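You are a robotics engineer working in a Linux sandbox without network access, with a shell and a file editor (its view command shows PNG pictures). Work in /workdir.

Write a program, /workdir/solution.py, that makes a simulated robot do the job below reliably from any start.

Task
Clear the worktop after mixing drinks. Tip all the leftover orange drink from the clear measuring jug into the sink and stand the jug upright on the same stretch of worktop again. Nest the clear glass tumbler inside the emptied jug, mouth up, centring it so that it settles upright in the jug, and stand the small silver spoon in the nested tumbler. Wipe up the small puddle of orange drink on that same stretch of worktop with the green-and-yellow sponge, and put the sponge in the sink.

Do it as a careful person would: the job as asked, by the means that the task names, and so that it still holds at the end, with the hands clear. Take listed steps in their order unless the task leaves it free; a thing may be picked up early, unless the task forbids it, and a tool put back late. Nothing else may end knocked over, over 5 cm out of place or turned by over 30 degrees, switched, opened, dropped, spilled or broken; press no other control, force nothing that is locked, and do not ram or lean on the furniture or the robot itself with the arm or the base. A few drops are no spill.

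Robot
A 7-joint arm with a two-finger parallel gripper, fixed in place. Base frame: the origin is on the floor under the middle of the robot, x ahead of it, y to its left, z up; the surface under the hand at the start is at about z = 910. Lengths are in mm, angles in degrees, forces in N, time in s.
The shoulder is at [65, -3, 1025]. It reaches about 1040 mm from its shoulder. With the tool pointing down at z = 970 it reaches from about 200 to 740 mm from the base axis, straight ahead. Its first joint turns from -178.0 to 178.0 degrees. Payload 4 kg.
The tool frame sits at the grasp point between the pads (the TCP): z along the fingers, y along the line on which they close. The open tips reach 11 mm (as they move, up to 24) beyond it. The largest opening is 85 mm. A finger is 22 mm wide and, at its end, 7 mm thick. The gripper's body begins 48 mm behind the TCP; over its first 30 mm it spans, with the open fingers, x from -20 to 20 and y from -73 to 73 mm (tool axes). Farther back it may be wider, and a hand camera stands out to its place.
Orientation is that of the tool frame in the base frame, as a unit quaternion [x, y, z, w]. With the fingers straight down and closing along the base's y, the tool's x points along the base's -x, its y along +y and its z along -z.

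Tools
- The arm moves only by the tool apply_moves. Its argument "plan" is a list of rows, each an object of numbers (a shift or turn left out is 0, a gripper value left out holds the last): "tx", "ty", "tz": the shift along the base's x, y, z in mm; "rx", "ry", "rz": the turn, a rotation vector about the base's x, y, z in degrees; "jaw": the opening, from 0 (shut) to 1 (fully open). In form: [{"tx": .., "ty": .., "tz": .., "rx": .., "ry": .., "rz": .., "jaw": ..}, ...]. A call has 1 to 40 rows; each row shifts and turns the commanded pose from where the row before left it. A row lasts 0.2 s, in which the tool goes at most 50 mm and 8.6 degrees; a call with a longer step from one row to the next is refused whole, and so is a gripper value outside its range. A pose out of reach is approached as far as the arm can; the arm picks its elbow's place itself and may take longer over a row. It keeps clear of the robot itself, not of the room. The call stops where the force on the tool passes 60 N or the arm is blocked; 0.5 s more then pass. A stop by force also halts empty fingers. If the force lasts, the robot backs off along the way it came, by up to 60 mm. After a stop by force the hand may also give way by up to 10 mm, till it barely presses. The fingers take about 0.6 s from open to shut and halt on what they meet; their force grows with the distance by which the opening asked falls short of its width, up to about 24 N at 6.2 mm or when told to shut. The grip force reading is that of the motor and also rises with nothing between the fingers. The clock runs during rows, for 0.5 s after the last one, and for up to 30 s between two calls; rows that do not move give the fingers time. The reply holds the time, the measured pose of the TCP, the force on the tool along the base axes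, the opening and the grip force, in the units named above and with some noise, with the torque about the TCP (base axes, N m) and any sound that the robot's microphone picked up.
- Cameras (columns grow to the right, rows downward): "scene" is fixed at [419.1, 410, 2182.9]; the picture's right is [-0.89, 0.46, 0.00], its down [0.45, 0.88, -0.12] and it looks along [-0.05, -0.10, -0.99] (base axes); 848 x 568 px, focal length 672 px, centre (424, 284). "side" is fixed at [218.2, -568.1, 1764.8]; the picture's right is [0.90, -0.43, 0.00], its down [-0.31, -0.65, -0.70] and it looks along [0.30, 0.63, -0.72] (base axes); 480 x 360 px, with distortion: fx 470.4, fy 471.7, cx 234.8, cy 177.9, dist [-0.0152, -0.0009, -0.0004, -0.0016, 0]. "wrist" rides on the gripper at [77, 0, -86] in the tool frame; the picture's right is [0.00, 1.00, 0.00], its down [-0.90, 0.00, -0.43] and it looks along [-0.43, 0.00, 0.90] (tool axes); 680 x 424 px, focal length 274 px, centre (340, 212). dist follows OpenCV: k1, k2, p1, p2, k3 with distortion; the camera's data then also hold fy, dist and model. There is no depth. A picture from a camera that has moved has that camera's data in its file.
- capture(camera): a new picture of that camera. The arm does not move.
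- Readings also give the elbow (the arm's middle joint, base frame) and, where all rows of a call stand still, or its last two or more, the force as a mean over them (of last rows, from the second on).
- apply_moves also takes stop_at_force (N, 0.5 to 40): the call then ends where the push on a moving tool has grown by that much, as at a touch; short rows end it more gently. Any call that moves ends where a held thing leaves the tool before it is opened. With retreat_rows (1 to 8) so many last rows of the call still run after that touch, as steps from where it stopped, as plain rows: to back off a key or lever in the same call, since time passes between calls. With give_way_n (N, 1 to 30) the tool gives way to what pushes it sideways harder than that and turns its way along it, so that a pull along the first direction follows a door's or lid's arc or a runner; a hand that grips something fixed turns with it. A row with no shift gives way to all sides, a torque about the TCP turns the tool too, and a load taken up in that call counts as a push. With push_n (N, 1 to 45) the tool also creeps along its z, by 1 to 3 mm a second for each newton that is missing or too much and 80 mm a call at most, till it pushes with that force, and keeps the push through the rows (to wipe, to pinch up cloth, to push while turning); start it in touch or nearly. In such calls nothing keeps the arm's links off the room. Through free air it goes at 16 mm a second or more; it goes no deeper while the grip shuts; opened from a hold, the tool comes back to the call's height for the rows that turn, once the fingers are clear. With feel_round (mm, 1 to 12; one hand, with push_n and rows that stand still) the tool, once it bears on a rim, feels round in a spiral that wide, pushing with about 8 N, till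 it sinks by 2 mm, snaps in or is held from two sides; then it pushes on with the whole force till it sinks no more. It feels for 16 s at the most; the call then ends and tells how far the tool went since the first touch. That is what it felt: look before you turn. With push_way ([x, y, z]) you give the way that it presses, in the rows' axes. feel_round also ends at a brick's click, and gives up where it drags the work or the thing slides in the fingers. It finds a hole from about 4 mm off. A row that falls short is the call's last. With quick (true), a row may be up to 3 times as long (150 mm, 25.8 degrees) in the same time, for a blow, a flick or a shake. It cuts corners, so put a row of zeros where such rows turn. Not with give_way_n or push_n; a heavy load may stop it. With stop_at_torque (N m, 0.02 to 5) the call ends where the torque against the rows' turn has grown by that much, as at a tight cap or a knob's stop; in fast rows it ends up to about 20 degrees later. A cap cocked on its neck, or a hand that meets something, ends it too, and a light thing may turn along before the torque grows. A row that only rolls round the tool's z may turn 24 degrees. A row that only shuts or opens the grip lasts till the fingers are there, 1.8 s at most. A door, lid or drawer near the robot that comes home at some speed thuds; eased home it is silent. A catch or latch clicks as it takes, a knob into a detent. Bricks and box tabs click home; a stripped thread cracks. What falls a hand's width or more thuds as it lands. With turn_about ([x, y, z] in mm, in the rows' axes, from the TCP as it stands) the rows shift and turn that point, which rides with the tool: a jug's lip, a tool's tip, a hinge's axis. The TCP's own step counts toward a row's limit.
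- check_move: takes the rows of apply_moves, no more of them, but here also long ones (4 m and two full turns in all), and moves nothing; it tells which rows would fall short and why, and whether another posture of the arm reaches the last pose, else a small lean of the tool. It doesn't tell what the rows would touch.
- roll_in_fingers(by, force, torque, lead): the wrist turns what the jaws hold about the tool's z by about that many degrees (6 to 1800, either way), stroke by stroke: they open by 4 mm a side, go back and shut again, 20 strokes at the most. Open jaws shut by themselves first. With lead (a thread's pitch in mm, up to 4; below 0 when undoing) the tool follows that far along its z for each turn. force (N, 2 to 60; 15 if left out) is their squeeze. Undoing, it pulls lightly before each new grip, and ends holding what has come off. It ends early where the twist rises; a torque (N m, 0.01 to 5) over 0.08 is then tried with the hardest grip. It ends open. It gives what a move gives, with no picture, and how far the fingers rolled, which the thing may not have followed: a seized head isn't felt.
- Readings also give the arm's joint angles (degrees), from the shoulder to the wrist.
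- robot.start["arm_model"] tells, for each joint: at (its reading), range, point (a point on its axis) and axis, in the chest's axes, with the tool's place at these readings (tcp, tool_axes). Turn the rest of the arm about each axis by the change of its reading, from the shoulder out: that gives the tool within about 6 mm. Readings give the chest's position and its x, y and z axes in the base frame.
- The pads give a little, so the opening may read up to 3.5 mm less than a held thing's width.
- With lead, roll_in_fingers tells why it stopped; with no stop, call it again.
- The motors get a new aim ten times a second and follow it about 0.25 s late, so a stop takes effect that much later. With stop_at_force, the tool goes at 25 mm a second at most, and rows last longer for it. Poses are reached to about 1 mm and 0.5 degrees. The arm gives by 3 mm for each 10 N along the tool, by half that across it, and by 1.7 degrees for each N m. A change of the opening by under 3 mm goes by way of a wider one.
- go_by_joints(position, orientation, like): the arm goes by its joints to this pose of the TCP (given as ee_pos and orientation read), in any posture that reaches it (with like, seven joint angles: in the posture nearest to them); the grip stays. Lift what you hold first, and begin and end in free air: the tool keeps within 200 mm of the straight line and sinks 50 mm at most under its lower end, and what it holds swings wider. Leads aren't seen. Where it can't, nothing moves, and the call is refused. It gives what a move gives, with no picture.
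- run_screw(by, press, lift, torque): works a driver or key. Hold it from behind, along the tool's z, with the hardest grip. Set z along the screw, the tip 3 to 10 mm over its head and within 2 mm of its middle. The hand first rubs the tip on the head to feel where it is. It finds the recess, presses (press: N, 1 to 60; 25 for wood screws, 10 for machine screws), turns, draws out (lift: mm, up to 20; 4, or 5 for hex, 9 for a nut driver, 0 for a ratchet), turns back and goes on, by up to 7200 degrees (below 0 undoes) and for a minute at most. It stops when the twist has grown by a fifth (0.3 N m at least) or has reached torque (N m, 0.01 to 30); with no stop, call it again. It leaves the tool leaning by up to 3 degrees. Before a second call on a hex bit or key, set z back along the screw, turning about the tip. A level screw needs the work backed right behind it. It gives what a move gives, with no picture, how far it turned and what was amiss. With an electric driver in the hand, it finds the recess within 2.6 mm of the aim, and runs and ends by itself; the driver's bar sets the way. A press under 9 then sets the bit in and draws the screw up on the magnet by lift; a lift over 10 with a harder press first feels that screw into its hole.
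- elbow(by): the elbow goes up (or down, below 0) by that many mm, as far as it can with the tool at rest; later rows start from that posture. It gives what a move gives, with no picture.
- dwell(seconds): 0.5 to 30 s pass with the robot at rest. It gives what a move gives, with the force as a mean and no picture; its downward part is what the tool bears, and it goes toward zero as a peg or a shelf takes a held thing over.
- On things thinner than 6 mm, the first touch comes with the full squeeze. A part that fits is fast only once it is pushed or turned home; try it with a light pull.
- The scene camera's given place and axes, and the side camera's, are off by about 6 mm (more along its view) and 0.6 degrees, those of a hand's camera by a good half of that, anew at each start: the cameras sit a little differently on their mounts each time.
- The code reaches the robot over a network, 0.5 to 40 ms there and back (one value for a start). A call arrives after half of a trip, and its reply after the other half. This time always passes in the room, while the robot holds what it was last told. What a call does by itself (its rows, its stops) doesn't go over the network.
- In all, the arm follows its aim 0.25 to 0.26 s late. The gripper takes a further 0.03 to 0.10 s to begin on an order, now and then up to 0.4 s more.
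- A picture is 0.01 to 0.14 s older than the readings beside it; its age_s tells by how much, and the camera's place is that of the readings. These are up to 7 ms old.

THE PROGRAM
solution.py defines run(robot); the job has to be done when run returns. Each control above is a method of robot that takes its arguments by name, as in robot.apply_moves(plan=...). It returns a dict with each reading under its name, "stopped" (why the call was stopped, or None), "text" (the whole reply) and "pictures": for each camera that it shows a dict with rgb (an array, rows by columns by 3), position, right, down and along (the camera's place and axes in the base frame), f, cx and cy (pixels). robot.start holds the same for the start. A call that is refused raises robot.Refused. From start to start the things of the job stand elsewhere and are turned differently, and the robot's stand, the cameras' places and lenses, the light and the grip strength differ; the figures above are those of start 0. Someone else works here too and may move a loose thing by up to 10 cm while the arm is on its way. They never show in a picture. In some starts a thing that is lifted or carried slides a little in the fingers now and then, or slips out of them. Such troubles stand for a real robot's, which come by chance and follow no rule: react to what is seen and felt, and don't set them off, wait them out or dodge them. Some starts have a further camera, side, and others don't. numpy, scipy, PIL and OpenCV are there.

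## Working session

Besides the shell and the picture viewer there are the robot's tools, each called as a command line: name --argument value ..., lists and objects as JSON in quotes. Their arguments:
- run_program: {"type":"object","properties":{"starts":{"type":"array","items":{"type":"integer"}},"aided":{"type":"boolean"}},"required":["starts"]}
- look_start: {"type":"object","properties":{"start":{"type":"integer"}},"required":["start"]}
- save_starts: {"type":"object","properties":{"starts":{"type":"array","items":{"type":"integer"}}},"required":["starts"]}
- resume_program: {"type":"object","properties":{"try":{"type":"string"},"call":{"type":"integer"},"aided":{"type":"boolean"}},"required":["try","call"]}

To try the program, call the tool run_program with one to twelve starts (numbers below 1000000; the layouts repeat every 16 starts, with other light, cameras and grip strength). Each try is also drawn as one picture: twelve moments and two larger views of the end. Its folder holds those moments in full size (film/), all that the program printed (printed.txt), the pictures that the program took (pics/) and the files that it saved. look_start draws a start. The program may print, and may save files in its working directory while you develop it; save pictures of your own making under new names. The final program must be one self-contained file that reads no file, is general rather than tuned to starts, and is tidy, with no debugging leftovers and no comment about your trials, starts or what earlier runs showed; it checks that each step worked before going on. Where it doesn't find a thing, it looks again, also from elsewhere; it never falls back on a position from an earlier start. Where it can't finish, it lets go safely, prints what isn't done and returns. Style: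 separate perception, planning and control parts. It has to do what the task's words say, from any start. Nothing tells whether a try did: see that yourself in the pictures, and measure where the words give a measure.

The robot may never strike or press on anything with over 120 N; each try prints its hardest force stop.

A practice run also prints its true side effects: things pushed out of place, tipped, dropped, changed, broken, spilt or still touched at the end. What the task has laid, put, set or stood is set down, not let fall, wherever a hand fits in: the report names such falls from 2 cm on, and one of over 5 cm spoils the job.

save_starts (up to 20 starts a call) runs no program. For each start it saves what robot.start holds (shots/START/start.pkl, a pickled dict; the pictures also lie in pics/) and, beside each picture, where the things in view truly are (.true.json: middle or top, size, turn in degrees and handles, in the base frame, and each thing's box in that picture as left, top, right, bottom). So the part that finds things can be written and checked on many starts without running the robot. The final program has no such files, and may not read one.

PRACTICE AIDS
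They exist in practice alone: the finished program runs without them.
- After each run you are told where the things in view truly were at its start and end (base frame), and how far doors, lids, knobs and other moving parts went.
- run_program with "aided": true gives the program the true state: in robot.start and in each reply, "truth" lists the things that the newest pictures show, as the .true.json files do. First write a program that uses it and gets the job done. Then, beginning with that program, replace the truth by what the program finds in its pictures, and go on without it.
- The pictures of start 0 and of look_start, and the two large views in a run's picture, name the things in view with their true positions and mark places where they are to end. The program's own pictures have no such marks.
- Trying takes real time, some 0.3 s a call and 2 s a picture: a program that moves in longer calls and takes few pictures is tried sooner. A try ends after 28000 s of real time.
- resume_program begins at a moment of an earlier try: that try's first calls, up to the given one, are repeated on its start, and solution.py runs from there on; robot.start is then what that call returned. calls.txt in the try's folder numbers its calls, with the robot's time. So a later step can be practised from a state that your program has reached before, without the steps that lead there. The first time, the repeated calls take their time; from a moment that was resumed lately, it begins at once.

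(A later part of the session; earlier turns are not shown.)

```bash
cd /workdir && cat src/d_steps.py
```

```text
OPENINGS = {"jug": 34.0, "tumbler": FULLY_OPEN, "spoon": 30.0, "sponge": FULLY_OPEN}     # on the way in
TUMBLER_BITE = 14.0                 # how far the fingertips reach down the tumbler when it is nested
SPOON_TIP = np.array([SPOON_LENGTH / 2, 0.0, 8.0])
SPONGE_SQUEEZE = 44.0
POUR_ANGLE = 108.0
STANDOFF = 60.0                     # the hand stops this far from a thing for a last look


def backed_off(tools, distance):
    """The tool drawn back from a grasp, half along its fingers and half upward."""
    return pose(unit(UP - tools[..., :3, 2]) * distance) @ tools


def jug_grasps():
    """Pinches of the rim, clear of the spout and the handle, leaning along the rim; and their costs."""
    around, side, tilt = combinations([s * a for a in range(60, 151, 15) for s in (-1, 1)], [-90, 90],
                                      [0.0, 15.0, 30.0, 40.0])
    grasps = spin(z=around) @ shift(JUG_RIM - 2.5, 0, JUG_HEIGHT - 14.0) @ spin(y=JUG_FLARE) \
        @ hand_down(side, tilt) @ shift(z=-8.0)
    return grasps, 0.25 * (tilt / 40.0) ** 2 + 0.2 * ((np.abs(around) - 130.0) / 70.0) ** 2


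def tumbler_grasps(tilts=(0.0, 10.0), bite=TUMBLER_BITE):
    """Across the rim, from above or leaning."""
    yaw, tilt = combinations(np.arange(0, 360, 10.0), tilts)
    return shift(z=TUMBLER_HEIGHT) @ hand_down(yaw, tilt) @ shift(z=bite - fingertip(2 * TUMBLER_RIM)), tilt / 60.0


def spoon_grasps(tilts=(0.0, 10.0, 20.0), hold=-40.0):
    """Across the handle where it has risen off the worktop, which the fingertips' lowest corner touches."""
    side, tilt, roll, skew = combinations([0.0, 180.0], tilts, [0.0, -7.0, 7.0, -14.0, 14.0], [0.0, -10.0, 10.0])
    low = 11.0 * np.abs(np.sin(np.radians(tilt))) + 10.0 * np.abs(np.sin(np.radians(roll)))
    grasps = shift(x=hold, z=low) @ spin(x=roll) @ spin(z=skew) @ spin(y=-tilt) @ hand_down(side) \
        @ shift(z=-fingertip(OPENINGS["spoon"]))
    return grasps, 0.3 * ((tilt - 7.0) / 15.0) ** 2 + (roll / 14.0) ** 2 + np.abs(skew) / 30.0


def sponge_grasps():
    """Across its width, with a good part of it left under the fingertips."""
    side, tilt, roll, skew = combinations([0.0, 180.0], [0.0, 10.0, 20.0, 30.0, 40.0, 48.0],
                                          [0.0, -8.0, 8.0], [0.0, -10.0, 10.0, -18.0, 18.0])
    low = 11.0 * np.sin(np.radians(tilt)) + 30.0 * np.abs(np.sin(np.radians(roll)))
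    grasps = shift(z=9.0 + low) @ spin(x=roll) @ hand_down(side + skew, tilt) @ shift(z=-fingertip(SPONGE_SQUEEZE))
    return grasps, (tilt / 50.0) ** 2 + np.abs(roll) / 16.0 + (skew / 20.0) ** 2


def gather(picks):
    """Last poses, grasps, last postures and badnesses of some picks, as arrays."""
    return [np.array(column) for column in zip(*[(p.path[-1], p.grasp, p.joints[-1], p.badness) for p in picks])]


class Planner:
    """Chooses views, grasps and paths. The path of a pick is: standoff, grasp, then the lift."""

    def __init__(self, start):
        self.kinematics = Kinematics(start)

    def judge(self, things, opening, load=None, without=(), **options):
        return Judge(self.kinematics, Room(things, (load, *without)), opening, load, **options)

    def outward(self, point):
        return bearing(np.asarray(point) - self.kinematics.shoulder)

    def reach(self, point):
        return np.linalg.norm((np.asarray(point) - self.kinematics.shoulder)[..., :2], axis=-1)

    # ---- Looking and travelling

    def view(self, things, target, distance, roll=0.0, lean=0.0, high=6.0):
        """A pose from which the hand camera sees the target, `high` degrees over the picture's middle.
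        The line of sight leans outward by about `lean`; the picture's top is about `roll` from outward."""
        leans, rolls, more = combinations(np.arange(-20, 51, 5.0), np.arange(-90, 91, 15.0), [0.0, 50.0, 100.0])
        tools = pose(target) @ spin(z=self.outward(target)) @ spin(y=-leans) @ shift(z=distance + more) \
            @ hand_down(rolls, CAMERA_PITCH - high) @ pose(-CAMERA_ON_TOOL)
        cost = np.abs(leans - lean) / 60.0 + np.abs(rolls - roll) / 300.0 + more / 150.0
        return self.judge(things, FULLY_OPEN).best(chain(tools), cost)[0]

    def route(self, things, start, goal, opening, load=None, grasp=np.eye(4)):
        """Postures, not far apart, that lead from one posture to another clear of the room."""
        kinematics, judge = self.kinematics, self.judge(things, opening, load, load_on_worktop=False)
        ends = kinematics.frames(np.stack([start, goal]))[2]
        up, back = combinations([0.0, 70.0, 140.0, 210.0], [0.0, 80.0, 160.0, 240.0])
        offsets = up[:, None] * UP - back[:, None] * heading(self.outward(ends[:, :3, 3]))[:, None]
        raised = np.broadcast_to(np.stack([start, goal])[:, None], (2, len(up), 7))
        for part in (0.33, 0.67, 1.0):
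            raised = kinematics.track(raised, pose(part * offsets) @ ends[:, None], 3)
        first, second = combinations(np.arange(len(up)), np.arange(len(up)))
        stops = np.stack(np.broadcast_arrays(start, raised[0, first], raised[1, second], goal), 1)
        legs = [a[:, None] + np.linspace(0, 1, n)[:, None] * (b - a)[:, None]
                for a, b, n in zip(np.moveaxis(stops, 1, 0), np.moveaxis(stops, 1, 0)[1:], (4, 14, 4))]
        q = np.concatenate(legs, 1)
        gap = np.minimum(*judge.gaps(q, np.broadcast_to(grasp, (len(q), 4, 4))))
        wanted = np.clip(min(gap[0, 0], gap[0, -1]) - 3.0, 5.0, 35.0)
        detour = (up + back)[first] + (up + back)[second] + 60.0 * (first > 0) + 60.0 * (second > 0)
        badness = detour + 60.0 * np.maximum(wanted - gap.min(-1), 0.0)
        usable = (gap.min(-1) > min(gap[0, 0] - 1.0, 3.0)) \
            & (np.minimum(stops - kinematics.low, kinematics.high - stops)[:, 1:3].min((1, 2)) > 0.5)
        if not usable.any():
            raise NoPlan("no clear route")
        k = np.argmin(np.where(usable, badness, np.inf))
        stops = stops[k, [True, first[k] > 0, second[k] > 0, True]]
        return [a + t * (b - a) for a, b in zip(stops, stops[1:])
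                for t in np.linspace(0, 1, int(np.abs(b - a).max() / 55.0) + 2)[1:]]

    # ---- Taking things

    def picks(self, things, name, grasps, cost, lift, count):
        tools = getattr(things, name) @ grasps
        inward = -heading(self.outward(tools[:, :3, 3]))
        paths = chain(backed_off(tools, STANDOFF), tools, shift(z=15.0) @ tools, pose(lift * (UP + 0.3 * inward)) @ tools)
        return self.judge(things, OPENINGS[name], without=[name]).best(paths, cost, grasp=grasps, count=count)

    def jug_picks(self, things):
        """Good picks of the jug that differ from one another."""
        grasps, cost = jug_grasps()
        k, rise, draw = combinations(np.arange(len(grasps)), [45.0, 125.0], [0.0, 50.0, 100.0, 160.0])
        tools = things.jug @ grasps[k]
        lifted = pose(rise[:, None] * UP - draw[:, None] * heading(self.outward(things.jug[:3, 3]))) @ tools
        clear = shift(z=20.0) @ tools
        paths = chain(backed_off(tools, 0.75 * STANDOFF), tools, clear, between(clear, lifted, 3))
        distinct = {}
        for pick in self.judge(things, OPENINGS["jug"], "jug").best(
                paths, cost[k] + draw / 800.0 + rise / 600.0, grasp=grasps[k], count=150):
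            distinct.setdefault((k[pick.index], rise[pick.index]), pick)
        return list(distinct.values())[:36]

    def pick_for_use(self, things, name):
        """The pick that suits the thing's step best; its badness takes in that of the step."""
        if name == "jug":
            picks, use = self.jug_picks(things), self.pour
        elif name == "tumbler":
            picks, use = self.picks(things, name, *tumbler_grasps(), 25.0, 16), self.nest
        elif name == "spoon":
            picks, use = self.picks(things, name, *spoon_grasps(), 70.0, 12), self.stand
        else:
            picks, use = self.picks(things, name, *sponge_grasps(), 60.0, 10), self.wipe
        plan = use(things, *gather(picks))
        return replace(picks[plan.index], badness=plan.badness)

    def picks_to_fetch(self, things, name):
        """Picks that need only serve to bring the thing to a better place."""
        if name == "jug":
            return self.jug_picks(things)[:6]
        if name == "tumbler":
            return self.picks(things, name, *tumbler_grasps((0.0, 10.0, 20.0, 30.0, 37.0, 45.0), 22.0), 30.0, 3)
        if name == "spoon":
            return self.picks(things, name, *spoon_grasps(np.arange(-30.0, 41.0, 10.0), 0.0), 40.0, 3)
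        raise NoPlan(f"the {name} is out of reach")

    def pick(self, things, name, patience):
        """The pick for a thing's step; or, where that is worse than `patience` or cannot be had, a
        pick to fetch it first. Tells which of the two it is."""
        direct = None
        with suppress(NoPlan):
            direct = self.pick_for_use(things, name)
        if direct is None or direct.badness > patience:
            with suppress(NoPlan):
                for pick in self.picks_to_fetch(things, name):
                    with suppress(NoPlan):
                        plan = self.bring_near(things, name, pick.path[-1], pick.grasp, pick.joints[-1])
                        if direct is None or plan.badness + pick.badness < direct.badness:
                            return pick, False
        if direct is None:
            raise NoPlan(f"the hand cannot get at the {name}")
        return direct, True

    # ---- Setting things down

    def places(self, things, name, space):
        """Poses on the worktop for a thing, within easy reach and out of the way; and their costs."""
        x, y, across = combinations(np.arange(SINK_PLATE[1] + 60.0, FAR_END - 60.0, 20.0),
                                    np.arange(FRONT_EDGE + 65.0, BACK_WALL - 60.0, 20.0),
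                                    [-120.0, -90.0, -60.0, 60.0, 90.0, 120.0] if name == "jug" else range(0, 360, 30))
        spots = apply(things.kitchen, np.stack([x, y, 0 * x], -1))
        near = self.reach(spots) < 640.0
        spots, across = spots[near], across[near]
        places, posts = pose(spots) @ spin(z=self.outward(spots) + across), np.array(POSTS[name], float)
        centres = apply(places, posts[:, :1] * [1, 0, 0])
        local = apply(inverse(things.kitchen), centres)
        inside = (np.minimum(local[..., 1] - FRONT_EDGE, local[..., 0] - SINK_PLATE[1] + 25.0) - posts[:, 1]).min(-1)
        beside = Room(things, [name]).gap(centres + 5.0 * UP, posts[:, 1], worktop=False)
        dry = (np.linalg.norm(centres - things.puddle[:3, 3], axis=-1) - posts[:, 1]).min(-1) - things.puddle_radius
        out = np.linalg.norm(centres[:, :, None, :2] - space[:, :2], axis=-1) - posts[:, 1:2]
        above = np.maximum(space[:, 2] - things.level - posts[:, 2:], 0.0)
        free = (np.hypot(np.maximum(out, 0.0), above) - space[:, 3]).min((1, 2), initial=99.0)
        cost = sum(np.maximum(1.0 - room, 0.0) ** 2 for room in (free / 35.0, beside / 55.0, inside / 60.0, dry / 35.0)) \
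            + (np.maximum(self.reach(spots) - 500.0, 0) / 110.0) ** 2
        cost = np.where((inside > 20.0) & (beside > 10.0) & (dry > 8.0), cost, np.inf)
        keep = np.argsort(cost)[:min(np.isfinite(cost).sum(), 400)]
        return places[keep], cost[keep]

    def set_down(self, things, name, tool, grasp, posture, space, outlook):
        """The way of a held thing to a place that leaves a good outlook; the last pose stands it there."""
        places, cost = self.places(things, name, space)
        held = tool @ inverse(grasp)
        k, way, rise, draw = combinations(np.arange(len(places)), [-360.0, 0.0, 360.0], [40.0, 125.0, 175.0], [0.0, 80.0])
        swing = wrap(bearing(places[k, :3, 0]) - bearing(held[:3, 0])) + way
        keep = (np.abs(swing) < 270.0) & ((rise > 100.0) | (draw == 0.0))
        k, swing, rise, draw = k[keep], swing[keep], rise[keep], draw[keep]
        start = pose(at_height(held[:3, 3], things.level) + rise[:, None] * UP
                     - draw[:, None] * heading(self.outward(held[:3, 3]))) @ spin(z=bearing(held[:3, 0]))
        travel = carry(start, places[k, :3, 3] + rise[:, None] * UP, swing, 8)
        paths = chain(start, travel, shift(z=20.0) @ places[k], places[k]) @ grasp
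        cost = cost[k] + np.abs(swing) / 900.0 + rise / 600.0 + draw / 800.0
        judge, plans = self.judge(things, OPENINGS[name], name), []
        for group in sorted(set(zip(rise, draw))):
            among = np.flatnonzero((rise == group[0]) & (draw == group[1]))
            with suppress(NoPlan):
                plans += judge.best(paths[among], cost[among], posture, grasp, count=40)
        rated = []
        for plan in sorted(plans, key=lambda plan: plan.badness):
            if len(rated) == 10 or any(other.badness < plan.badness + 0.6 for other in rated):
                break
            if all(np.abs(other.path[-1] - plan.path[-1])[:3].dot([50, 50, 0, 1]).max() > 50.0 for other in rated):
                then = replace(things, **{name: plan.path[-1] @ inverse(grasp)})
                rated.append(replace(plan, badness=plan.badness + outlook(then)))
        if not rated:
            raise NoPlan(f"no place for the {name}")
        return min(rated, key=lambda plan: plan.badness)

    def effort(self, things, name, may_fetch=False):
        """How hard the step with this thing will be."""
        with suppress(NoPlan):
            return self.pick_for_use(things, name).badness
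        with suppress(NoPlan):
            if may_fetch:
                return 1.5 + self.picks_to_fetch(things, name)[0].badness
        return 10.0

    def bring_near(self, things, name, tool, grasp, posture):
        """To where the thing can be taken anew for its step."""
        return self.set_down(things, name, tool, grasp, posture, np.zeros((0, 4)), lambda then: self.effort(then, name))

    def stand_jug(self, things, tool, grasp, posture):
        """To where the tumbler and the spoon go in well, and the jug is not in the hand's way."""
        space = [np.append(things.puddle[:3, 3] + 100.0 * UP, things.puddle_radius + 70.0)[None]]
        bare = replace(things, jug=None)
        for name, grasps in (("tumbler", tumbler_grasps()), ("spoon", spoon_grasps()), ("sponge", sponge_grasps())):
            with suppress(NoPlan):
                centres, radii, _ = self.judge(bare, OPENINGS[name]).body(self.picks(bare, name, *grasps, 40.0, 1)[0].joints[1])
                space.append(np.column_stack([centres, radii]))

        def outlook(then):
            nested = replace(then, tumbler=then.jug)
            return self.effort(then, "tumbler", True) + self.effort(nested, "spoon", True) + self.effort(nested, "sponge")

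        return self.set_down(things, "jug", tool, grasp, posture, np.concatenate(space), outlook)

    # ---- The steps. Each takes ways of holding its thing, as `gather` gives them, and returns the
    # ---- best plan; the plan's index tells which of these ways it starts from.

    def pour(self, things, tools, grasps, postures, cost):
        """Ten poses lead over the sink; the rest tip the jug about its spout."""
        k, swing, x, height = combinations(np.arange(len(tools)), np.arange(-240, 241, 15.0), [10.0, 95.0], [55.0, 100.0])
        jugs = (tools @ inverse(grasps))[k]
        yaw = bearing(jugs[:, :3, 0]) + swing
        lip = apply(things.kitchen, np.stack([x, 0 * x - 50.0, height], -1)) - 25.0 * heading(yaw)
        high = lip * [1, 1, 0] + (jugs[:, 2, 3] + JUG_HEIGHT)[:, None] * UP
        angles = np.linspace(0.0, POUR_ANGLE, 9)[1:]
        lips = high[:, None] + np.minimum(angles / 65.0, 1.0)[:, None] * (lip - high)[:, None]
        tipping = pose(lips) @ spin(z=yaw)[:, None] @ spin(y=angles) @ shift(-JUG_SPOUT, 0.0, -JUG_HEIGHT)
        travel = carry(pose(jugs[:, :3, 3]) @ spin(z=yaw - swing), high - JUG_SPOUT * heading(yaw) - JUG_HEIGHT * UP, swing, 10)
        plan = self.judge(things, 6.0, "jug", load_on_worktop=False).best(
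            chain(travel, tipping) @ grasps[k][:, None], cost[k] + np.abs(swing) / 900.0 + height / 400.0,
            postures[k], grasps[k])[0]
        return replace(plan, index=k[plan.index])

    def nest(self, things, tools, grasps, postures, cost):
        """Nine poses lead up and over the jug; the rest down into it, a finger on the spout's side."""
        k, side, way, draw, lean = combinations(np.arange(len(tools)), [-90.0, 90.0], [-360.0, 0.0, 360.0],
                                                [0.0, 70.0, 140.0], [0.0, 10.0])
        swing = wrap(bearing(things.jug[:3, 0]) + side - bearing(np.cross(UP, tools[k, :3, 1]))) + way
        keep = np.abs(swing) < 200.0
        k, swing, draw, lean = k[keep], swing[keep], draw[keep], lean[keep]
        held, height = tools[k] @ inverse(grasps[k]), things.level + JUG_HEIGHT + 22.0
        raised = pose(held[:, :3, 3] * [1, 1, 0] + height * UP - draw[:, None] * heading(self.outward(held[:, :3, 3]))) \
            @ spin(z=bearing(held[:, :3, 0]))
        travel = carry(raised, at_height(things.jug[:3, 3], height), swing, 6)
        down = between(travel[:, -1], shift(z=things.level + JUG_FLOOR + 40.0 - height) @ travel[:, -1], 4)
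        rims = chain(between(held, raised, 3), travel, down) @ shift(z=TUMBLER_HEIGHT)
        share = np.array([0.33, 0.67] + [1.0] * 7 + [0.7, 0.35, 0.0, 0.0])
        rims[..., :3, :3] = turn((lean[:, None] * share)[..., None] * heading(self.outward(rims[..., :3, 3]) - 90.0)) \
            @ rims[..., :3, :3]
        paths = rims @ shift(z=-TUMBLER_HEIGHT) @ grasps[k][:, None]
        cost = cost[k] + np.abs(swing) / 600.0 + draw / 800.0 + lean / 25.0
        # The descent into the jug is close by design; only the way there must keep clear of it.
        outside = self.judge(things, FULLY_OPEN, "tumbler").best(paths[:, :9], cost, postures[k], grasps[k], count=40)
        chosen = [plan.index for plan in outside]
        plan = self.judge(things, FULLY_OPEN, without=["jug", "tumbler"]).best(
            paths[chosen], [plan.badness for plan in outside], postures[k][chosen], grasps[k][chosen])[0]
        return replace(plan, index=k[chosen[plan.index]])

    def stand(self, things, tools, grasps, postures, cost):
        """The spoon, bowl down and leaning away from the hand, from over the jug to the tumbler's floor."""
        k, yaw, lean = combinations(np.arange(len(grasps)), np.arange(0, 360, 15.0), [8.0, 14.0, 20.0])
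        floor = at_height(things.tumbler[:3, 3], things.level + JUG_FLOOR + TUMBLER_FLOOR)
        standing = pose(floor) @ spin(z=yaw) @ shift(x=0.6 * lean) @ spin(y=90.0 - lean) @ pose(-SPOON_TIP) @ grasps[k]
        entering = pose(TUMBLER_HEIGHT * UP - 0.5 * lean[:, None] * heading(yaw)) @ standing
        paths = chain(shift(z=JUG_HEIGHT + 10.0 - TUMBLER_HEIGHT) @ entering, entering, between(entering, standing, 2))
        wall = [(*point[:2], 3.0, JUG_HEIGHT) for point in apply(things.jug, JUG_RIM * heading(np.arange(0, 360, 15.0)))]
        wall += [(*apply(things.jug, [x, 0, 0])[:2], radius, top) for x, radius, top in POSTS["jug"][1:]]
        judge = self.judge(replace(things, bystanders=things.bystanders + wall), OPENINGS["spoon"], without=["spoon", "jug"])
        plan = judge.best(paths, cost[k] + (20.0 - lean) / 60.0, grasp=grasps[k])[0]
        return replace(plan, index=k[plan.index])

    def wipe(self, things, tools, grasps, postures, cost):
        """The sponge over the puddle, on it, at the two ends of a stroke across it, and over it again."""
        k, yaw = combinations(np.arange(len(grasps)), np.arange(0, 360, 15.0))
        middle, half = pose(things.puddle[:3, 3]) @ spin(z=yaw), things.puddle_radius + 15.0
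        paths = chain(shift(z=90.0) @ middle, middle, middle @ shift(y=half), middle @ shift(y=-half),
                      shift(z=90.0) @ middle) @ grasps[k][:, None]
        turning = np.abs(self.kinematics.elbow_up(paths[:, 0])[0] - postures[k]).max(-1)
        plan = self.judge(things, SPONGE_SQUEEZE, "sponge").best(paths, cost[k] + turning / 1500.0, grasp=grasps[k])[0]
        return replace(plan, index=k[plan.index])

    def into_sink(self, things, grasp, posture):
        """The sponge from over the sink down to its floor, beside the drain."""
        x, y, yaw = combinations([-110.0, -60.0, 0.0, 60.0, 110.0], [-70.0, -35.0, 0.0, 35.0], np.arange(0, 360, 15.0))
        lying = things.kitchen @ shift(x, y, -SINK_DEPTH) @ spin(z=yaw) @ grasp
        above = shift(z=SINK_DEPTH + 70.0) @ lying
        cost = np.maximum(1 - np.hypot(x, y) / 100.0, 0) ** 2 + np.hypot(x - 80.0, y + 35.0) / 1500.0 \
            + np.abs(self.kinematics.elbow_up(above)[0] - posture).max(-1) / 1500.0
        return self.judge(things, FULLY_OPEN, "sponge").best(chain(above, between(above, lying, 5)), cost, grasp=grasp)[0]
```

```bash
cd /workdir && cat dev/x/job0.py dev/x/spy.py dev/tplan.py dev/tstress.py dev/tags.py dev/pics.py dev/p7.py dev/p12.py
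```

```text
WIDTHS = {"jug": (2.5, 10.0), "tumbler": (74.0, 82.5), "spoon": (5.0, 15.0), "sponge": (SPONGE_SQUEEZE + 0.5, 60.0)}
SURVEY = [(390, -110, 60, 0), (430, 90, 0, 15), (640, 30, 0, 15), (830, -60, 20, 25), (780, -200, -50, 10), (570, -150, -70, -10)]
NAMES={'jug':'measuring jug','tumbler':'tumbler','spoon':'spoon','sponge':'sponge'}
class Job:
    def __init__(self, robot):
        self.robot=robot
        self.arm, self.planner = Arm(robot), Planner(robot.start)
        self.things, self.held, self.grasp = true_things(robot.T), None, np.eye(4)
    def tr(self,n): print('   T',n,{k:v for k,v in self.robot.T[NAMES[n]].items() if k not in('name','box','handles','size')})
    def snap(self,tag):
        self.arm.picture('wrist'); self.robot.log[-1][1]['tag']=tag; print('   TAG',tag)
        if self.held:
            t=self.robot.T[NAMES[self.held]]; c=apply(inverse(self.arm.pose),t['centre']); print('   HELD',self.held,c,t.get('tilt'),'w',self.arm.opening)
    def travel(self, plan):
        arm = self.arm
        for joints in self.planner.route(self.things, arm.joints, plan.joints[0], min(arm.opening, FULLY_OPEN), self.held, self.grasp)[:-1]:
            arm.swing(self.planner.kinematics.frames(joints)[2], joints)
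        arm.swing(plan.path[0], plan.joints[0])
    def look(self, tag, target, distance, **how):
        self.travel(self.planner.view(self.things, target, distance, **how)); self.snap(tag)
    def survey(self):
        for x,y,roll,lean in SURVEY: self.look('survey',apply(self.things.kitchen,[x,y,0]),400,roll=roll,lean=lean)
        self.arm.picture('scene')
    def refresh(self,name,tag):
        self.snap(tag+' '+name); self.arm.picture('scene'); new=true_things(self.robot.T)
        for n in NAMES:
            if getattr(self.things,n) is None or n==self.held: continue
            old=getattr(self.things,n); p=getattr(new,n)
            if n=='tumbler': p=pose(p[:3,3],old[:3,:3])
            if n=='sponge' and p[:3,0]@old[:3,0]<0: p=p@spin(z=180)
            if np.linalg.norm((p-old)[:3,3])>4: print('   MOVED',n,(p-old)[:3,3],wrap(bearing(p[:3,0])-bearing(old[:3,0]))); self.tr(n)
            if n==name: moved=p@inverse(old); d=np.linalg.norm((p-old)[:3,3])
            setattr(self.things,n,p)
        return moved,d
    def holding(self): return self.arm.aim[None],self.grasp[None],self.arm.joints[None],np.zeros(1)
    def take(self,name):
        arm=self.arm; patience=2.0
        for attempt in range(6):
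            pick,direct=self.planner.pick(self.things,name,patience)
            arm.grip(OPENINGS[name],1); self.travel(pick); moved,d=self.refresh(name,'standoff')
            if d>10: continue
            path=moved@pick.path; near=between(path[0],path[1],3)[1]
            arm.go([path[0],near],speed=60); self.snap('near '+name)
            if name=='spoon':
                arm.go(shift(z=6)@path[1],speed=30); arm.feel(shift(z=-5)@path[1],3.0,8)
            elif arm.feel(path[1],3.0 if name=='tumbler' else 8.0,18): raise Trouble('touch')
            w=arm.grip(SPONGE_SQUEEZE if name=='sponge' else 0,1); arm.rest()
            if not WIDTHS[name][0]<w<WIDTHS[name][1]: raise Trouble('width')
            self.held,self.grasp=name,inverse(getattr(self.things,name))@arm.aim; self.snap('gripped '+name)
            arm.go(path[2],speed=40,rest=0); arm.go(path[3:],speed=80); self.snap('lifted '+name)
            if direct: return
            self.put(self.planner.bring_near(self.things,name,arm.aim,self.grasp,arm.joints)); patience=np.inf
    def put(self,plan):
        arm,name=self.arm,self.held
        arm.go(plan.path[:-1],speed=120,turning=30); self.snap('over place '+name)
        arm.feel(shift(z=-12)@plan.path[-1],2.5); self.let_go(OPENINGS[name]); setattr(self.things,name,plan.path[-1]@inverse(self.grasp))
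        arm.go(backed_off(arm.aim,STANDOFF),speed=50); self.refresh(name,'released'); self.tr(name)
    def let_go(self,opening):
        self.arm.grip(opening,1); self.held=None; self.arm.rest()
    def jug(self):
        arm=self.arm; self.take('jug'); path=self.planner.pour(self.things,*self.holding()).path
        arm.go(path[:10],speed=120,turning=30); self.snap('over sink')
        arm.go(path[10:14],turning=25,rest=0); arm.go(path[14:],turning=12); arm.rest(3); self.snap('tipped')
        arm.go(path[-2:8:-1],turning=35); self.snap('poured')
        self.put(self.planner.stand_jug(self.things,arm.aim,self.grasp,arm.joints))
        self.look('check jug',self.things.jug[:3,3]+100*UP,230)
    def tumbler(self):
        arm=self.arm; self.take('tumbler'); path=self.planner.nest(self.things,*self.holding()).path
        arm.go(path[:9],speed=100,turning=30); moved,d=self.refresh('jug','over'); path=pose(moved[:3,3]*0+apply(moved,path[-1][:3,3])-path[-1][:3,3])@path
        arm.go(path[8:],touch=4); arm.feel(shift(z=-40)@arm.aim,3); self.snap('nest low'); self.tr('tumbler'); self.let_go(FULLY_OPEN)
        arm.go(path[:8:-1],speed=60); self.refresh('tumbler','nested'); self.tr('tumbler'); self.tr('jug')
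    def spoon(self):
        arm=self.arm; self.take('spoon'); plan=self.planner.stand(self.things,*self.holding()); self.travel(plan); self.snap('spoon over')
        arm.go(plan.path[1:3],speed=50); arm.feel(shift(z=-10)@plan.path[-1],1.5); self.snap('spoon low'); self.tr('spoon'); self.let_go(OPENINGS['spoon'])
        arm.go(arm.aim@shift(z=-60),speed=40); self.snap('spoon left'); self.tr('spoon'); self.things.spoon=None; arm.go(shift(z=50)@arm.aim); self.things.bystanders.append((*self.things.jug[:2,3],85,190))
        self.look('check spoon',self.things.jug[:3,3]+100*UP,270)
    def sponge(self):
        arm=self.arm; self.look('puddle before',self.things.puddle[:3,3],230)
        self.take('sponge'); plan=self.planner.wipe(self.things,*self.holding()); self.travel(plan); p=plan.path
        arm.go(shift(z=14)@p[1],speed=60); arm.feel(shift(z=-12)@p[1],4); p=shift(z=arm.aim[2,3]-p[1][2,3]-1)@p
        arm.go([p[2],p[3]]*3+[p[1]],speed=70); self.snap('wiped'); arm.go(p[4],speed=80)
        self.look('puddle after',self.things.puddle[:3,3],230,high=27)
        sk=self.planner.into_sink(self.things,self.grasp,arm.joints); self.travel(sk)
        arm.go(shift(z=20)@sk.path[-1],speed=100); arm.feel(shift(z=-15)@sk.path[-1],2); self.let_go(FULLY_OPEN); arm.go(sk.path[0],speed=120); self.snap('in sink'); self.tr('sponge')
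def run(robot):
    robot=Spy(robot); job=Job(robot)
    try:
        job.survey()
        for step in (job.jug,job.tumbler,job.spoon,job.sponge): step()
    except (Trouble,NoPlan) as e:
        print('TROUBLE',repr(e)); job.arm.rest(1); job.snap('trouble'); job.arm.picture('scene')
        for n in NAMES: job.tr(n)
    finally: robot.save()
    print('\n'*3,'.'*1500)

import pickle,time
np.set_printoptions(precision=1,suppress=True,linewidth=160)
def DEBUG(*a): print('#',*a)
class Spy:
    def __init__(s,r): s.r=r; s.start=r.start; s.Refused=r.Refused; s.log=[('start',{},r.start)]; s.T={}; s.note(r.start); s.t0=time.time()
    def note(s,rep):
        for a in rep.get('truth') or []: s.T[a['name']]=a
    def __getattr__(s,n):
        def f(**k):
            rep=getattr(s.r,n)(**k); s.log.append((n,k,rep)); s.note(rep)
            if 'ee_pos' in rep:
                snd=[l for l in rep['text'].split('\n') if 'sound' in l.lower() or 'heard' in l.lower()]
                print(len(s.log)-1,n[:5],rep['clock'],rep['ee_pos'],'F',rep['contact_force'],rep['torque'],'w',rep['grip_width'],rep['grasp_force'],'q',[round(a) for a in rep['joint angles']],rep['stopped'] or '',*snd)
            else: print(len(s.log)-1,n,k)
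            return rep
        return f
    def save(s): pickle.dump(s.log,open('log.pkl','wb'))
def true_things(T,z=910.):
    sk=T['sink bowl inside']; K=pose(at_height(sk['top'],910))@spin(z=sk['yaw']); th=Things(K)
    def P(n,dy=0): t=T[n]; return pose(at_height(t['centre'],z))@spin(z=t.get('yaw',0)+dy)
    th.jug=P('measuring jug',180)@shift(14); th.tumbler=P('tumbler'); th.spoon=P('spoon')
    c=np.array(T['sponge']['corners']); e=[c[1]-c[0],c[2]-c[1]]; e=max(e,key=lambda a:np.hypot(*a[:2]))
    th.sponge=pose(at_height(T['sponge']['centre'],z))@spin(z=bearing(e))
    th.puddle=K@shift(392,-160); th.puddle_radius=30.
    th.bystanders=[(*apply(K,[893,48,0])[:2],r,h) for r,h in((60,25),(38,60),(12,127))]+[(*apply(K,[x,212,0])[:2],14 if x<790 else 28,18) for x in range(580,880,35)]
    return th
from lib import *
def desc(G): z=G[:3,2]; return 't%.0f'%np.degrees(np.arccos(min(1,-z[2])))
def sim(s,th,verbose=True):
    P=Planner(s); K=inverse(th.kitchen); out=[]; step='jug'; t0=time.time()
    def take(name):
        nonlocal th
        for n in range(3):
            pick,direct=P.pick(th,name,2.0 if n==0 else 99)
            if direct: out.append('%s b%.1f %s'%(name,pick.badness,desc(pick.grasp))); return pick
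            sd=P.bring_near(th,name,pick.path[-1],pick.grasp,pick.joints[-1]); th=replace(th,**{name:sd.path[-1]@inverse(pick.grasp)})
            out.append('FETCH b%.1f %s b%.1f %s'%(pick.badness,desc(pick.grasp),sd.badness,apply(K,getattr(th,name)[:3,3])[:2].round()))
        raise NoPlan('loop')
    try:
        pick=take('jug'); G=pick.grasp; pl=P.pour(th,*gather([pick])); step='stand'
        sd=P.stand_jug(th,pl.path[9],G,pl.joints[9]); th=replace(th,jug=sd.path[-1]@inverse(G)); out.append('stand b%.1f %s r%.0f'%(sd.badness,apply(K,th.jug[:3,3])[:2].round(),P.reach(th.jug[:3,3]))); step='tumbler'
        pick=take('tumbler'); th=replace(th,tumbler=th.jug.copy()); step='spoon'
        pick=take('spoon'); pl=P.stand(th,*gather([pick])); r=P.route(th,pick.joints[-1],pl.joints[0],12,'spoon',pick.grasp); out.append(desc(pl.path[0])); th=replace(th,spoon=None,bystanders=th.bystanders+[(*th.jug[:2,3],85,190)]); step='sponge'
        pick=take('sponge'); G=pick.grasp; w=P.wipe(th,*gather([pick])); step='sink'; sk=P.into_sink(th,G,w.joints[-1])
        r=P.route(th,pick.joints[-1],w.joints[0],50,'sponge',G); r2=P.route(th,w.joints[-1],sk.joints[0],50,'sponge',G); step=None
    except NoPlan as e: out.append(f'FAIL at {step}: {e}')
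    if verbose or step: print(' | '.join(out),'t%.0f'%(time.time()-t0))
    return step
if __name__=='__main__':
    for i in map(int,sys.argv[1:]) if sys.argv[1:] else range(16):
        s,T=loadshot(i); print(i,end=' '); sim(s,true_things(T))
from tplan import *
import collections
rng=np.random.default_rng(int(sys.argv[1])); R={'jug':85,'tumbler':45,'spoon':60,'sponge':55}; C=collections.Counter()
for n in range(int(sys.argv[2])):
    i=n%16; s,T=loadshot(i); th=true_things(T); K=inverse(th.kitchen)
    name=list(R)[rng.integers(4)]
    for _ in range(200):
        p=pose(rng.uniform(40,100)*heading(rng.uniform(0,360)))@getattr(th,name)@spin(z=rng.uniform(-30,30))
        b=np.array(POSTS[name],float); c=apply(p,b[:,:1]*[1,0,0])+5*UP; k=apply(K,c)
        if Room(th,[name]).gap(c,b[:,1],worktop=False)>10 and (k[:,1]-b[:,1]).min()>FRONT_EDGE and (k[:,0]-b[:,1]).min()>268 and np.linalg.norm(p[:2,3]-th.puddle[:2,3])>R[name]+30: break
    setattr(th,name,p); r=sim(s,th,False); C[r]+=1
    if r: print('   ^',n,i,name,apply(K,p[:3,3])[:2],'r%.0f'%Planner(s).reach(p[:3,3]))
print(C)
import sys,pickle,glob,cv2,numpy as np
sys.path.insert(0,'/workdir/dev')
from montage import montage
# usage: tags.py out cols scale run:tag[,tag] ...
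ims=[]
for a in sys.argv[4:]:
    r,tags=a.split(':'); L=pickle.load(open(sorted(glob.glob(f'/workdir/runs/*{r}/log.pkl'))[-1],'rb'))
    for t in tags.split(','):
        for i,(n,k,rep) in enumerate(L):
            if k.get('tag')==t or t==str(i):
                for p in rep['pictures'].values():
                    im=np.ascontiguousarray(np.asarray(p['rgb'],np.uint8)[...,::-1]); im=cv2.resize(im,(680,im.shape[0]*680//im.shape[1]),interpolation=cv2.INTER_AREA); cv2.putText(im,f'{r} {i} {t}',(5,20),0,0.7,(0,255,255),2); ims.append(im)
montage(ims,'/workdir/view/'+sys.argv[1]+'.png',int(sys.argv[2]),float(sys.argv[3]))
import sys,pickle,glob,cv2,numpy as np
sys.path.insert(0,'/workdir/dev')
from montage import montage
# usage: pics.py run out cols scale call...
L=pickle.load(open(glob.glob(f'/workdir/runs/{sys.argv[1]}*/log.pkl')[0],'rb')); ims=[]
for c in sys.argv[5:]:
    c,*box=c.split(':')
    for n,p in L[int(c)][2]['pictures'].items():
        im=np.ascontiguousarray(np.asarray(p['rgb'],np.uint8)[...,::-1])
        if box: x,y,w,h=map(int,box[0].split(',')); im=cv2.resize(im[y:y+h,x:x+w],(680,int(680*h/w)),interpolation=cv2.INTER_CUBIC)
        cv2.putText(im,c,(5,20),0,0.7,(0,255,255),2); ims.append(im)
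montage(ims,'/workdir/view/'+sys.argv[2]+'.png',int(sys.argv[3]),float(sys.argv[4]))
from lib import *
ims=[]
for r in sys.argv[1:] or RUNS:
    R=load(r); th=Things(R.K,**{n:truth(R.survey[-1],n) for n in OUTLINES}); t=time.time(); th.bystanders=find_bystanders(R.survey+R.S[:2],th); pd=find_puddle(R.survey,th); Ki=inverse(R.K)
    print(r,len(th.bystanders),[(*apply(Ki,at_height(b,0))[:2].round().astype(int).tolist(),round(b[2]),round(b[3])) for b in th.bystanders if b[3]>30],pd and (apply(Ki,pd[0][:3,3]),pd[1]),'t%.1f'%(time.time()-t))
    g=Grid.over(R.K,(250,1020),(-330,320),1.5); im=np.ascontiguousarray(u8(R.S[0].flatten(g,915)[0]*1.3))
    for x,y,rad,h in th.bystanders+[(*pd[0][:2,3],pd[1],0)]: cv2.circle(im,tuple(g.index(np.array([x,y,0])).round().astype(int).tolist()),int(rad/1.5),(0,255,255) if h<30 else (255,0,255),1)
    ims.append(im[::-1])
show(ims,'a',3,1.0)
from lib import *
ims=[]
for r in RUNS:
    R=load(r); o=[r]; th=Things(R.K,puddle=R.K@shift(394,-159),puddle_radius=29.)
    for v in R.V:
        if v.tag=='near jug': P=truth(v,'jug')
        if v.tag=='gripped jug': G=inverse(P)@v.tool
        if v.tag in('lifted jug','over sink','poured','over place jug'): o.append('%s %.2f'%(v.tag,drink_left(v,v.tool@inverse(G))))
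        if v.tag in('nested tumbler','check spoon','check jug'):
            th.tumbler=truth(v,'tumbler' if v.tag!='check jug' else 'jug'); p,s=find('tumbler',[v],R.K,truth(v,'jug')[:3,3],20,raised=4)
            o.append('%s: tumbler %s %.1f spoon %.1f'%(v.tag,err(p,truth(v,'jug'),'tumbler'),s,standing_spoon([v],th))); th.tumbler=None
        if v.tag in('puddle before','puddle after'):
            pts,w=puddle_left([v],th); o.append('%s %d'%(v.tag,len(pts)*4)); ims.append(cv2.resize(128+600*np.nan_to_num(w),None,fx=2,fy=2)); g=Grid.around(th.puddle[:3,3],99,1.); ims.append(cv2.resize(v.flatten(g,910)[0]*1.3,ims[-1].shape[::-1]))
        if v.tag=='in sink': p,s=find('sponge',[v],R.K,R.K[:3,3],200,raised=-170); o.append('sink %s %.1f'%(err(p,truth(v,'sponge'),'sponge'),s))
    print(' | '.join(o))
show(ims,'a',8,1.0)
```

View /workdir/start0/pics/000_scene.png

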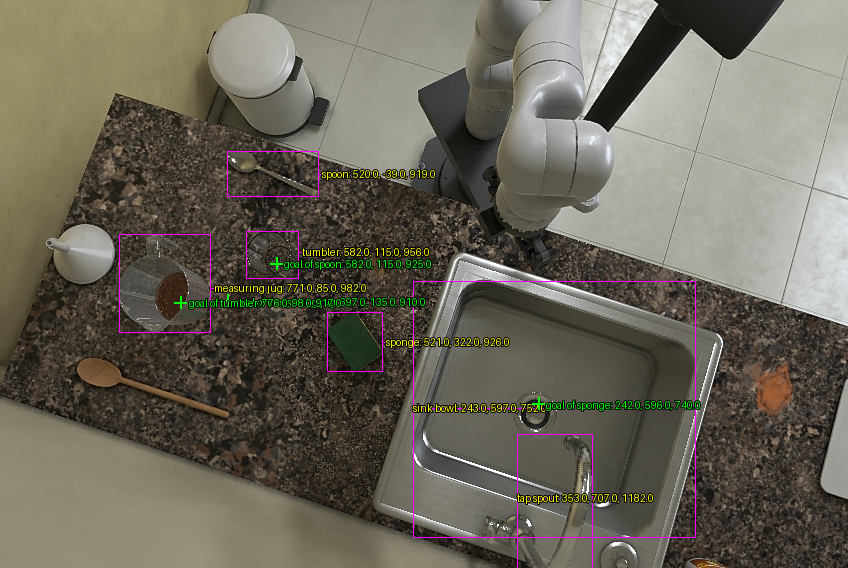

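```bash
cd /workdir && ls runs/008_start17 && cat runs/008_start17/printed.txt | cut -c1-220 | sed -n 18,130p
```

```text
calls.txt
film
film.png
log.pkl
pics
printed.txt
solution.py
14 go_by 27.6 [598.9, 34.3, 1158.3] F [-1.3, 0.2, 1.0] [0.0, 0.02, -0.01] w 85.3 0.0 q [7, 9, 3, 84, 1, 56, -15] 
15 go_by 30.7 [573.2, 8.8, 1193.1] F [0.5, -0.2, 0.3] [0.03, 0.0, -0.03] w 85.3 0.1 q [13, 13, 1, 71, 19, 77, -62] 
16 capture {'camera': 'wrist'}
   TAG survey
17 go_by 33.1 [531.2, 196.2, 1204.0] F [0.2, 0.4, -0.3] [0.04, 0.02, 0.01] w 85.3 0.1 q [33, 29, 0, 41, 18, 109, -68] 
18 capture {'camera': 'wrist'}
   TAG survey
19 capture {'camera': 'scene'}
20 apply 34.4 [531.5, 196.0, 1203.9] F [-0.9, -0.7, 0.3] [-0.01, 0.02, 0.0] w 34.3 0.0 q [33, 29, 0, 41, 18, 109, -68] 
21 go_by 36.8 [648.6, 222.4, 1135.4] F [0.5, 0.3, -1.3] [-0.01, 0.01, 0.0] w 34.3 0.0 q [24, 34, -1, 45, 8, 85, -34] 
22 go_by 39.4 [763.5, 213.7, 1091.6] F [-0.8, -0.2, -1.0] [0.0, -0.01, -0.02] w 34.3 0.1 q [15, 39, -1, 49, -3, 61, -1] 
23 capture {'camera': 'wrist'}
   TAG standoff jug
24 capture {'camera': 'scene'}
25 apply 41.1 [771.3, 215.9, 1062.3] F [-0.3, 0.0, -0.1] [0.0, -0.01, 0.01] w 34.3 0.0 q [15, 41, -1, 52, -3, 57, -1] 
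26 capture {'camera': 'wrist'}
   TAG near jug
27 apply 42.6 [773.4, 218.7, 1047.3] F [0.6, -0.7, -0.8] [-0.01, 0.04, 0.05] w 34.3 0.0 q [15, 41, -1, 54, -3, 55, -1] 
28 apply 43.8 [773.3, 218.8, 1047.3] F [0.3, -0.1, 0.9] [-0.05, -0.04, 0.01] w 6.1 40.0 q [15, 41, -1, 54, -2, 55, -1] 
29 dwell 44.8 [773.4, 218.7, 1047.3] F [-0.4, 0.7, 0.9] [-0.03, 0.0, -0.04] w 6.1 39.8 q [15, 41, -1, 54, -2, 55, -1] 
30 capture {'camera': 'wrist'}
   TAG gripped jug
   HELD jug [-24.5 -39.8  63.3] 1 w 6.1
31 apply 45.9 [773.4, 218.0, 1067.1] F [-0.1, 0.6, -1.9] [-0.14, -0.04, 0.0] w 6.1 39.7 q [15, 41, -1, 50, -2, 59, -1] 
32 apply 48.6 [774.3, 218.8, 1171.9] F [0.1, -0.4, -2.6] [-0.18, -0.02, -0.01] w 5.4 39.4 q [16, 46, 0, 21, -2, 83, -2] 
33 capture {'camera': 'wrist'}
   TAG lifted jug
   HELD jug [-20.6 -40.4  67.3] 3 w 5.4
34 apply 53.6 [419.3, 532.1, 1173.8] F [-0.5, 0.4, -3.1] [-0.08, -0.11, -0.02] w 5.0 39.2 q [44, 26, -15, 58, 1, 67, 3] 
35 capture {'camera': 'wrist'}
   TAG over sink
   HELD jug [-20.9 -40.3  67.4] 3 w 5.0
36 apply 56.5 [376.1, 533.6, 1132.7] F [0.0, -0.1, -1.8] [-0.08, 0.09, -0.02] w 5.3 38.6 q [90, 19, 12, 106, 93, 43, -76] 
37 apply 62.2 [269.0, 532.3, 1126.1] F [-0.2, -0.2, -1.6] [-0.02, 0.14, 0.0] w 5.3 38.6 q [107, 52, 18, 118, 116, 99, -104] 
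38 dwell 65.7 [269.0, 532.2, 1126.1] F [0.4, 0.2, -1.0] [-0.05, 0.08, 0.03] w 5.3 38.6 q [107, 52, 18, 118, 116, 99, -104] 
39 capture {'camera': 'wrist'}
   TAG tipped
   HELD jug [-20.9 -40.2  67. ] 108 w 5.3
40 apply 70.0 [419.1, 533.4, 1173.5] F [-0.6, 1.2, -2.0] [-0.03, -0.08, -0.04] w 5.3 38.8 q [37, 28, -30, 58, 12, 67, -3] 
41 capture {'camera': 'wrist'}
   TAG poured
   HELD jug [-21.4 -40.3  67.6] 3 w 5.3
42 apply 77.3 [492.1, 51.8, 1067.2] F [0.1, 0.1, -2.0] [-0.05, 0.09, 0.01] w 3.7 37.3 q [10, 0, -6, 111, 19, 43, -44] 
43 capture {'camera': 'wrist'}
   TAG over place jug
   HELD jug [ -5.2 -40.3  75.6] 18 w 3.7
44 apply 78.9 [492.7, 53.0, 1061.3] F [-0.2, 0.2, 0.3] [-0.06, 0.04, -0.01] w 3.7 37.3 q [10, 0, -6, 112, 19, 42, -45] stopped in row 5: the force on the tool changed by as much as was asked; the commanded pose now lies 
45 apply 79.8 [492.8, 53.1, 1061.4] F [0.2, -0.6, 0.4] [0.02, 0.06, -0.01] w 34.0 0.0 q [10, 0, -6, 112, 19, 42, -45] 
46 dwell 80.8 [492.8, 53.1, 1061.4] F [0.6, 0.2, 1.0] [0.04, -0.01, 0.0] w 34.0 0.2 q [10, 0, -6, 112, 19, 42, -45] 
47 apply 82.9 [476.2, 56.0, 1120.3] F [0.0, 0.9, -1.4] [-0.01, 0.01, -0.02] w 34.0 0.0 q [10, -4, -6, 105, 16, 53, -41] 
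48 capture {'camera': 'wrist'}
   TAG released jug
49 capture {'camera': 'scene'}
   MOVED jug [ 30.9 -21.6   0. ] -13.101691445147452
   T jug {'centre': [544.0, 70.0, 982.0], 'yaw': -90.0, 'tilt': 0, 'foot_top_z': [910.0, 1055.0]}
   T jug {'centre': [544.0, 70.0, 982.0], 'yaw': -90.0, 'tilt': 0, 'foot_top_z': [910.0, 1055.0]}
50 go_by 85.8 [500.4, 76.5, 1133.3] F [-1.2, -0.7, 0.4] [-0.05, 0.01, 0.03] w 34.0 0.0 q [7, 4, -2, 89, 0, 67, 0] 
51 capture {'camera': 'wrist'}
   TAG check jug
52 apply 87.1 [500.4, 76.5, 1133.4] F [0.0, 0.0, 0.3] [0.02, 0.03, 0.01] w 85.1 0.0 q [7, 4, -2, 89, 0, 67, 0] 
53 go_by 89.2 [595.6, 140.9, 1121.5] F [0.6, 0.1, 1.0] [0.0, 0.01, -0.02] w 85.1 0.1 q [13, 27, -2, 59, 0, 85, -13] 
54 go_by 91.3 [646.2, 214.3, 1061.4] F [1.2, -0.5, -0.1] [0.02, 0.03, -0.01] w 85.1 0.1 q [20, 49, 0, 28, 0, 103, -25] 
55 capture {'camera': 'wrist'}
   TAG standoff tumbler
56 capture {'camera': 'scene'}
57 apply 93.2 [646.4, 213.7, 1022.3] F [0.0, 0.2, -0.3] [-0.01, -0.01, -0.01] w 85.1 0.1 q [20, 48, 0, 38, 0, 94, -25] 
58 capture {'camera': 'wrist'}
   TAG near tumbler
59 apply 95.0 [646.3, 214.0, 1002.0] F [0.7, -0.2, 0.1] [0.0, -0.01, -0.01] w 85.1 0.0 q [20, 47, 0, 42, 0, 90, -25] 
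60 apply 96.4 [645.6, 214.4, 1002.0] F [0.7, 1.1, -1.0] [0.11, -0.04, 0.02] w 78.0 40.9 q [20, 47, 0, 42, 0, 90, -25] 
61 dwell 97.4 [645.6, 214.2, 1002.0] F [0.3, 1.4, 0.1] [0.06, 0.01, -0.01] w 78.0 40.8 q [20, 47, 0, 42, 0, 90, -25] 
62 capture {'camera': 'wrist'}
   TAG gripped tumbler
   HELD tumbler [ 0.4  0.3 46. ] 0 w 78.0
63 apply 98.3 [646.7, 213.7, 1017.1] F [0.1, 0.4, -2.9] [0.05, -0.01, -0.03] w 78.0 40.7 q [20, 48, 0, 39, 0, 93, -25] 
64 apply 99.4 [639.8, 211.3, 1026.2] F [-0.1, -0.2, -2.7] [0.0, 0.0, -0.03] w 78.0 40.9 q [20, 46, 0, 40, 0, 93, -25] 
65 capture {'camera': 'wrist'}
   TAG lifted tumbler
   HELD tumbler [ 0.2  0.4 46.2] 0 w 78.0
66 apply 103.4 [545.2, 83.3, 1168.3] F [-0.6, 0.1, -3.1] [0.04, 0.01, 0.0] w 78.0 40.7 q [9, 26, 0, 50, 0, 104, -10] 
67 capture {'camera': 'wrist'}
   TAG over jug
   HELD tumbler [-0.2  0.2 46.3] 0 w 78.0
68 capture {'camera': 'scene'}
69 apply 109.5 [544.0, 84.6, 1044.5] F [0.4, 0.1, -2.8] [0.02, -0.01, -0.05] w 78.0 40.5 q [9, 26, -1, 74, 0, 81, -10] 
70 apply 111.8 [544.0, 83.6, 1029.6] F [-0.1, 0.2, -2.8] [-0.05, 0.02, -0.02] w 78.0 40.7 q [9, 26, -1, 76, 1, 78, -10] stopped in row 9: the force on the tool changed by as much as was asked; the commanded pose now lies
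71 capture {'camera': 'wrist'}
   TAG nest low
   HELD tumbler [ 0.   0.5 46.6] 0 w 78.0
   T tumbler {'centre': [544.0, 83.0, 983.0], 'yaw': 130.0, 'tilt': 0, 'foot_top_z': [937.0, 1030.0]}
72 apply 112.9 [544.8, 84.3, 1029.6] F [-1.0, 0.1, 0.1] [0.03, 0.0, 0.02] w 85.4 0.0 q [9, 26, -1, 76, 1, 78, -10] 
73 dwell 113.9 [544.7, 84.3, 1029.4] F [-1.1, 1.1, 0.2] [0.01, 0.03, 0.0] w 85.4 0.1 q [9, 26, -1, 76, 1, 78, -10] 
74 apply 117.0 [543.5, 84.4, 1137.2] F [0.3, 0.0, 0.9] [0.0, 0.01, 0.01] w 85.4 0.1 q [10, 25, -1, 57, 0, 98, -10] 
75 capture {'camera': 'wrist'}
   TAG nested tumbler
76 capture {'camera': 'scene'}
   MOVED tumbler [-101. -134.    0.] 0.0
   T tumbler {'centre': [545.0, 80.0, 960.0], 'yaw': 127.0, 'tilt': 0, 'foot_top_z': [914.0, 1006.0]}
   T tumbler {'centre': [545.0, 80.0, 960.0], 'yaw': 127.0, 'tilt': 0, 'foot_top_z': [914.0, 1006.0]}
   T jug {'centre': [544.0, 68.0, 982.0], 'yaw': -90.0, 'tilt': 0, 'foot_top_z': [910.0, 1055.0]}
77 apply 118.3 [543.6, 84.4, 1137.0] F [0.8, -0.7, 0.1] [-0.02, 0.02, -0.03] w 29.7 0.1 q [10, 25, -1, 57, 0, 98, -10] 
78 go_by 120.8 [611.1, 65.6, 1105.7] F [-0.9, -0.3, 0.2] [0.02, -0.02, 0.02] w 29.7 0.0 q [3, 36, -1, 45, -5, 100, 25] 
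79 go_by 123.3 [669.6, 30.7, 1066.0] F [0.0, -0.5, 0.4] [-0.01, -0.02, 0.0] w 29.7 0.1 q [-4, 47, -1, 32, -12, 102, 61] 
80 go_by 124.8 [669.4, 30.7, 996.5] F [1.0, -0.3, -0.7] [0.01, 0.0, 0.0] w 29.7 0.0 q [-4, 46, -1, 47, -11, 88, 64] 
81 capture {'camera': 'wrist'}
   TAG standoff spoon
82 capture {'camera': 'scene'}
83 apply 126.8 [669.8, 33.9, 956.8] F [0.2, 0.2, -0.6] [0.01, 0.0, 0.03] w 29.7 0.1 q [-4, 47, -2, 53, -11, 82, 64] 
84 capture {'camera': 'wrist'}
   TAG near spoon
85 apply 128.3 [668.2, 37.1, 942.9] F [-0.3, -1.0, -0.3] [-0.01, -0.01, -0.01] w 29.7 0.0 q [-4, 47, -2, 55, -11, 80, 64] 
86 apply 130.1 [668.6, 36.9, 937.3] F [0.1, 1.2, 0.4] [-0.02, 0.0, 0.0] w 29.5 0.0 q [-4, 47, -2, 56, -11, 79, 65] stopped in row 6: the force on the tool changed by as much as was asked; the commanded pose now lies on t
87 apply 131.0 [668.6, 36.9, 937.1] F [0.3, 0.1, 0.1] [-0.02, -0.04, 0.01] w 0.2 32.9 q [-4, 47, -2, 56, -11, 79, 65] 
```

```bash
cd /workdir && timeout 500 python3 dev/p12.py && grep -n -A16 "TAG gripped sponge" runs/008_start16/printed.txt | cut -c1-200; grep -A14 "TAG wiped" runs/008_start16/printed.txt | cut -c1-200
```

```text
start16 | lifted jug 0.38 | over sink 0.37 | poured -0.01 | over place jug 0.02 | check jug: tumbler (-4.2 7.9 0.0°) 5.8 spoon 2.8 | nested tumbler: tumbler (0.3 -1.6 0.0°) 18.1 spoon 3.5 | check spoon: tumbler (0.4 -0.6 0.0°) 20.5 spoon 3.6 | puddle before 400
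start17 | lifted jug 0.40 | over sink 0.38 | poured 0.02 | over place jug 0.04 | check jug: tumbler (-11.1 4.9 0.0°) 5.3 spoon 2.8 | nested tumbler: tumbler (-2.3 -2.8 0.0°) 18.9 spoon 5.6
start20 | lifted jug 0.39 | over sink 0.43 | poured 0.04 | over place jug 0.04 | check jug: tumbler (1.5 -10.7 0.0°) 6.5 spoon 2.3 | nested tumbler: tumbler (-1.6 0.6 0.0°) 20.0 spoon 4.2 | check spoon: tumbler (-2.1 0.1 0.0°) 20.9 spoon 8.2 | puddle before 400 | puddle after 400 | sink (-1.4 -2.1 -0.3°) 16.9
start22 | lifted jug 0.39
start24 | lifted jug 0.39 | over sink 0.41 | poured 0.02 | over place jug 0.03 | check jug: tumbler (-10.6 1.5 0.0°) 7.0 spoon 2.1 | nested tumbler: tumbler (2.1 -1.6 0.0°) 19.5 spoon 2.8 | check spoon: tumbler (2.1 -1.0 0.0°) 21.0 spoon 7.0 | puddle before 400 | puddle after 400 | sink (1.6 1.4 0.3°) 18.2
start31 | lifted jug 0.37 | over sink 0.40 | poured 0.02 | over place jug 0.05 | check jug: tumbler (8.3 4.9 0.0°) 5.7 spoon 2.9 | nested tumbler: tumbler (0.6 1.0 0.0°) 19.0 spoon 4.5 | check spoon: tumbler (0.4 0.8 0.0°) 21.7 spoon 8.9 | puddle before 400 | puddle after 400 | sink (0.3 0.1 0.0°) 18.4
```

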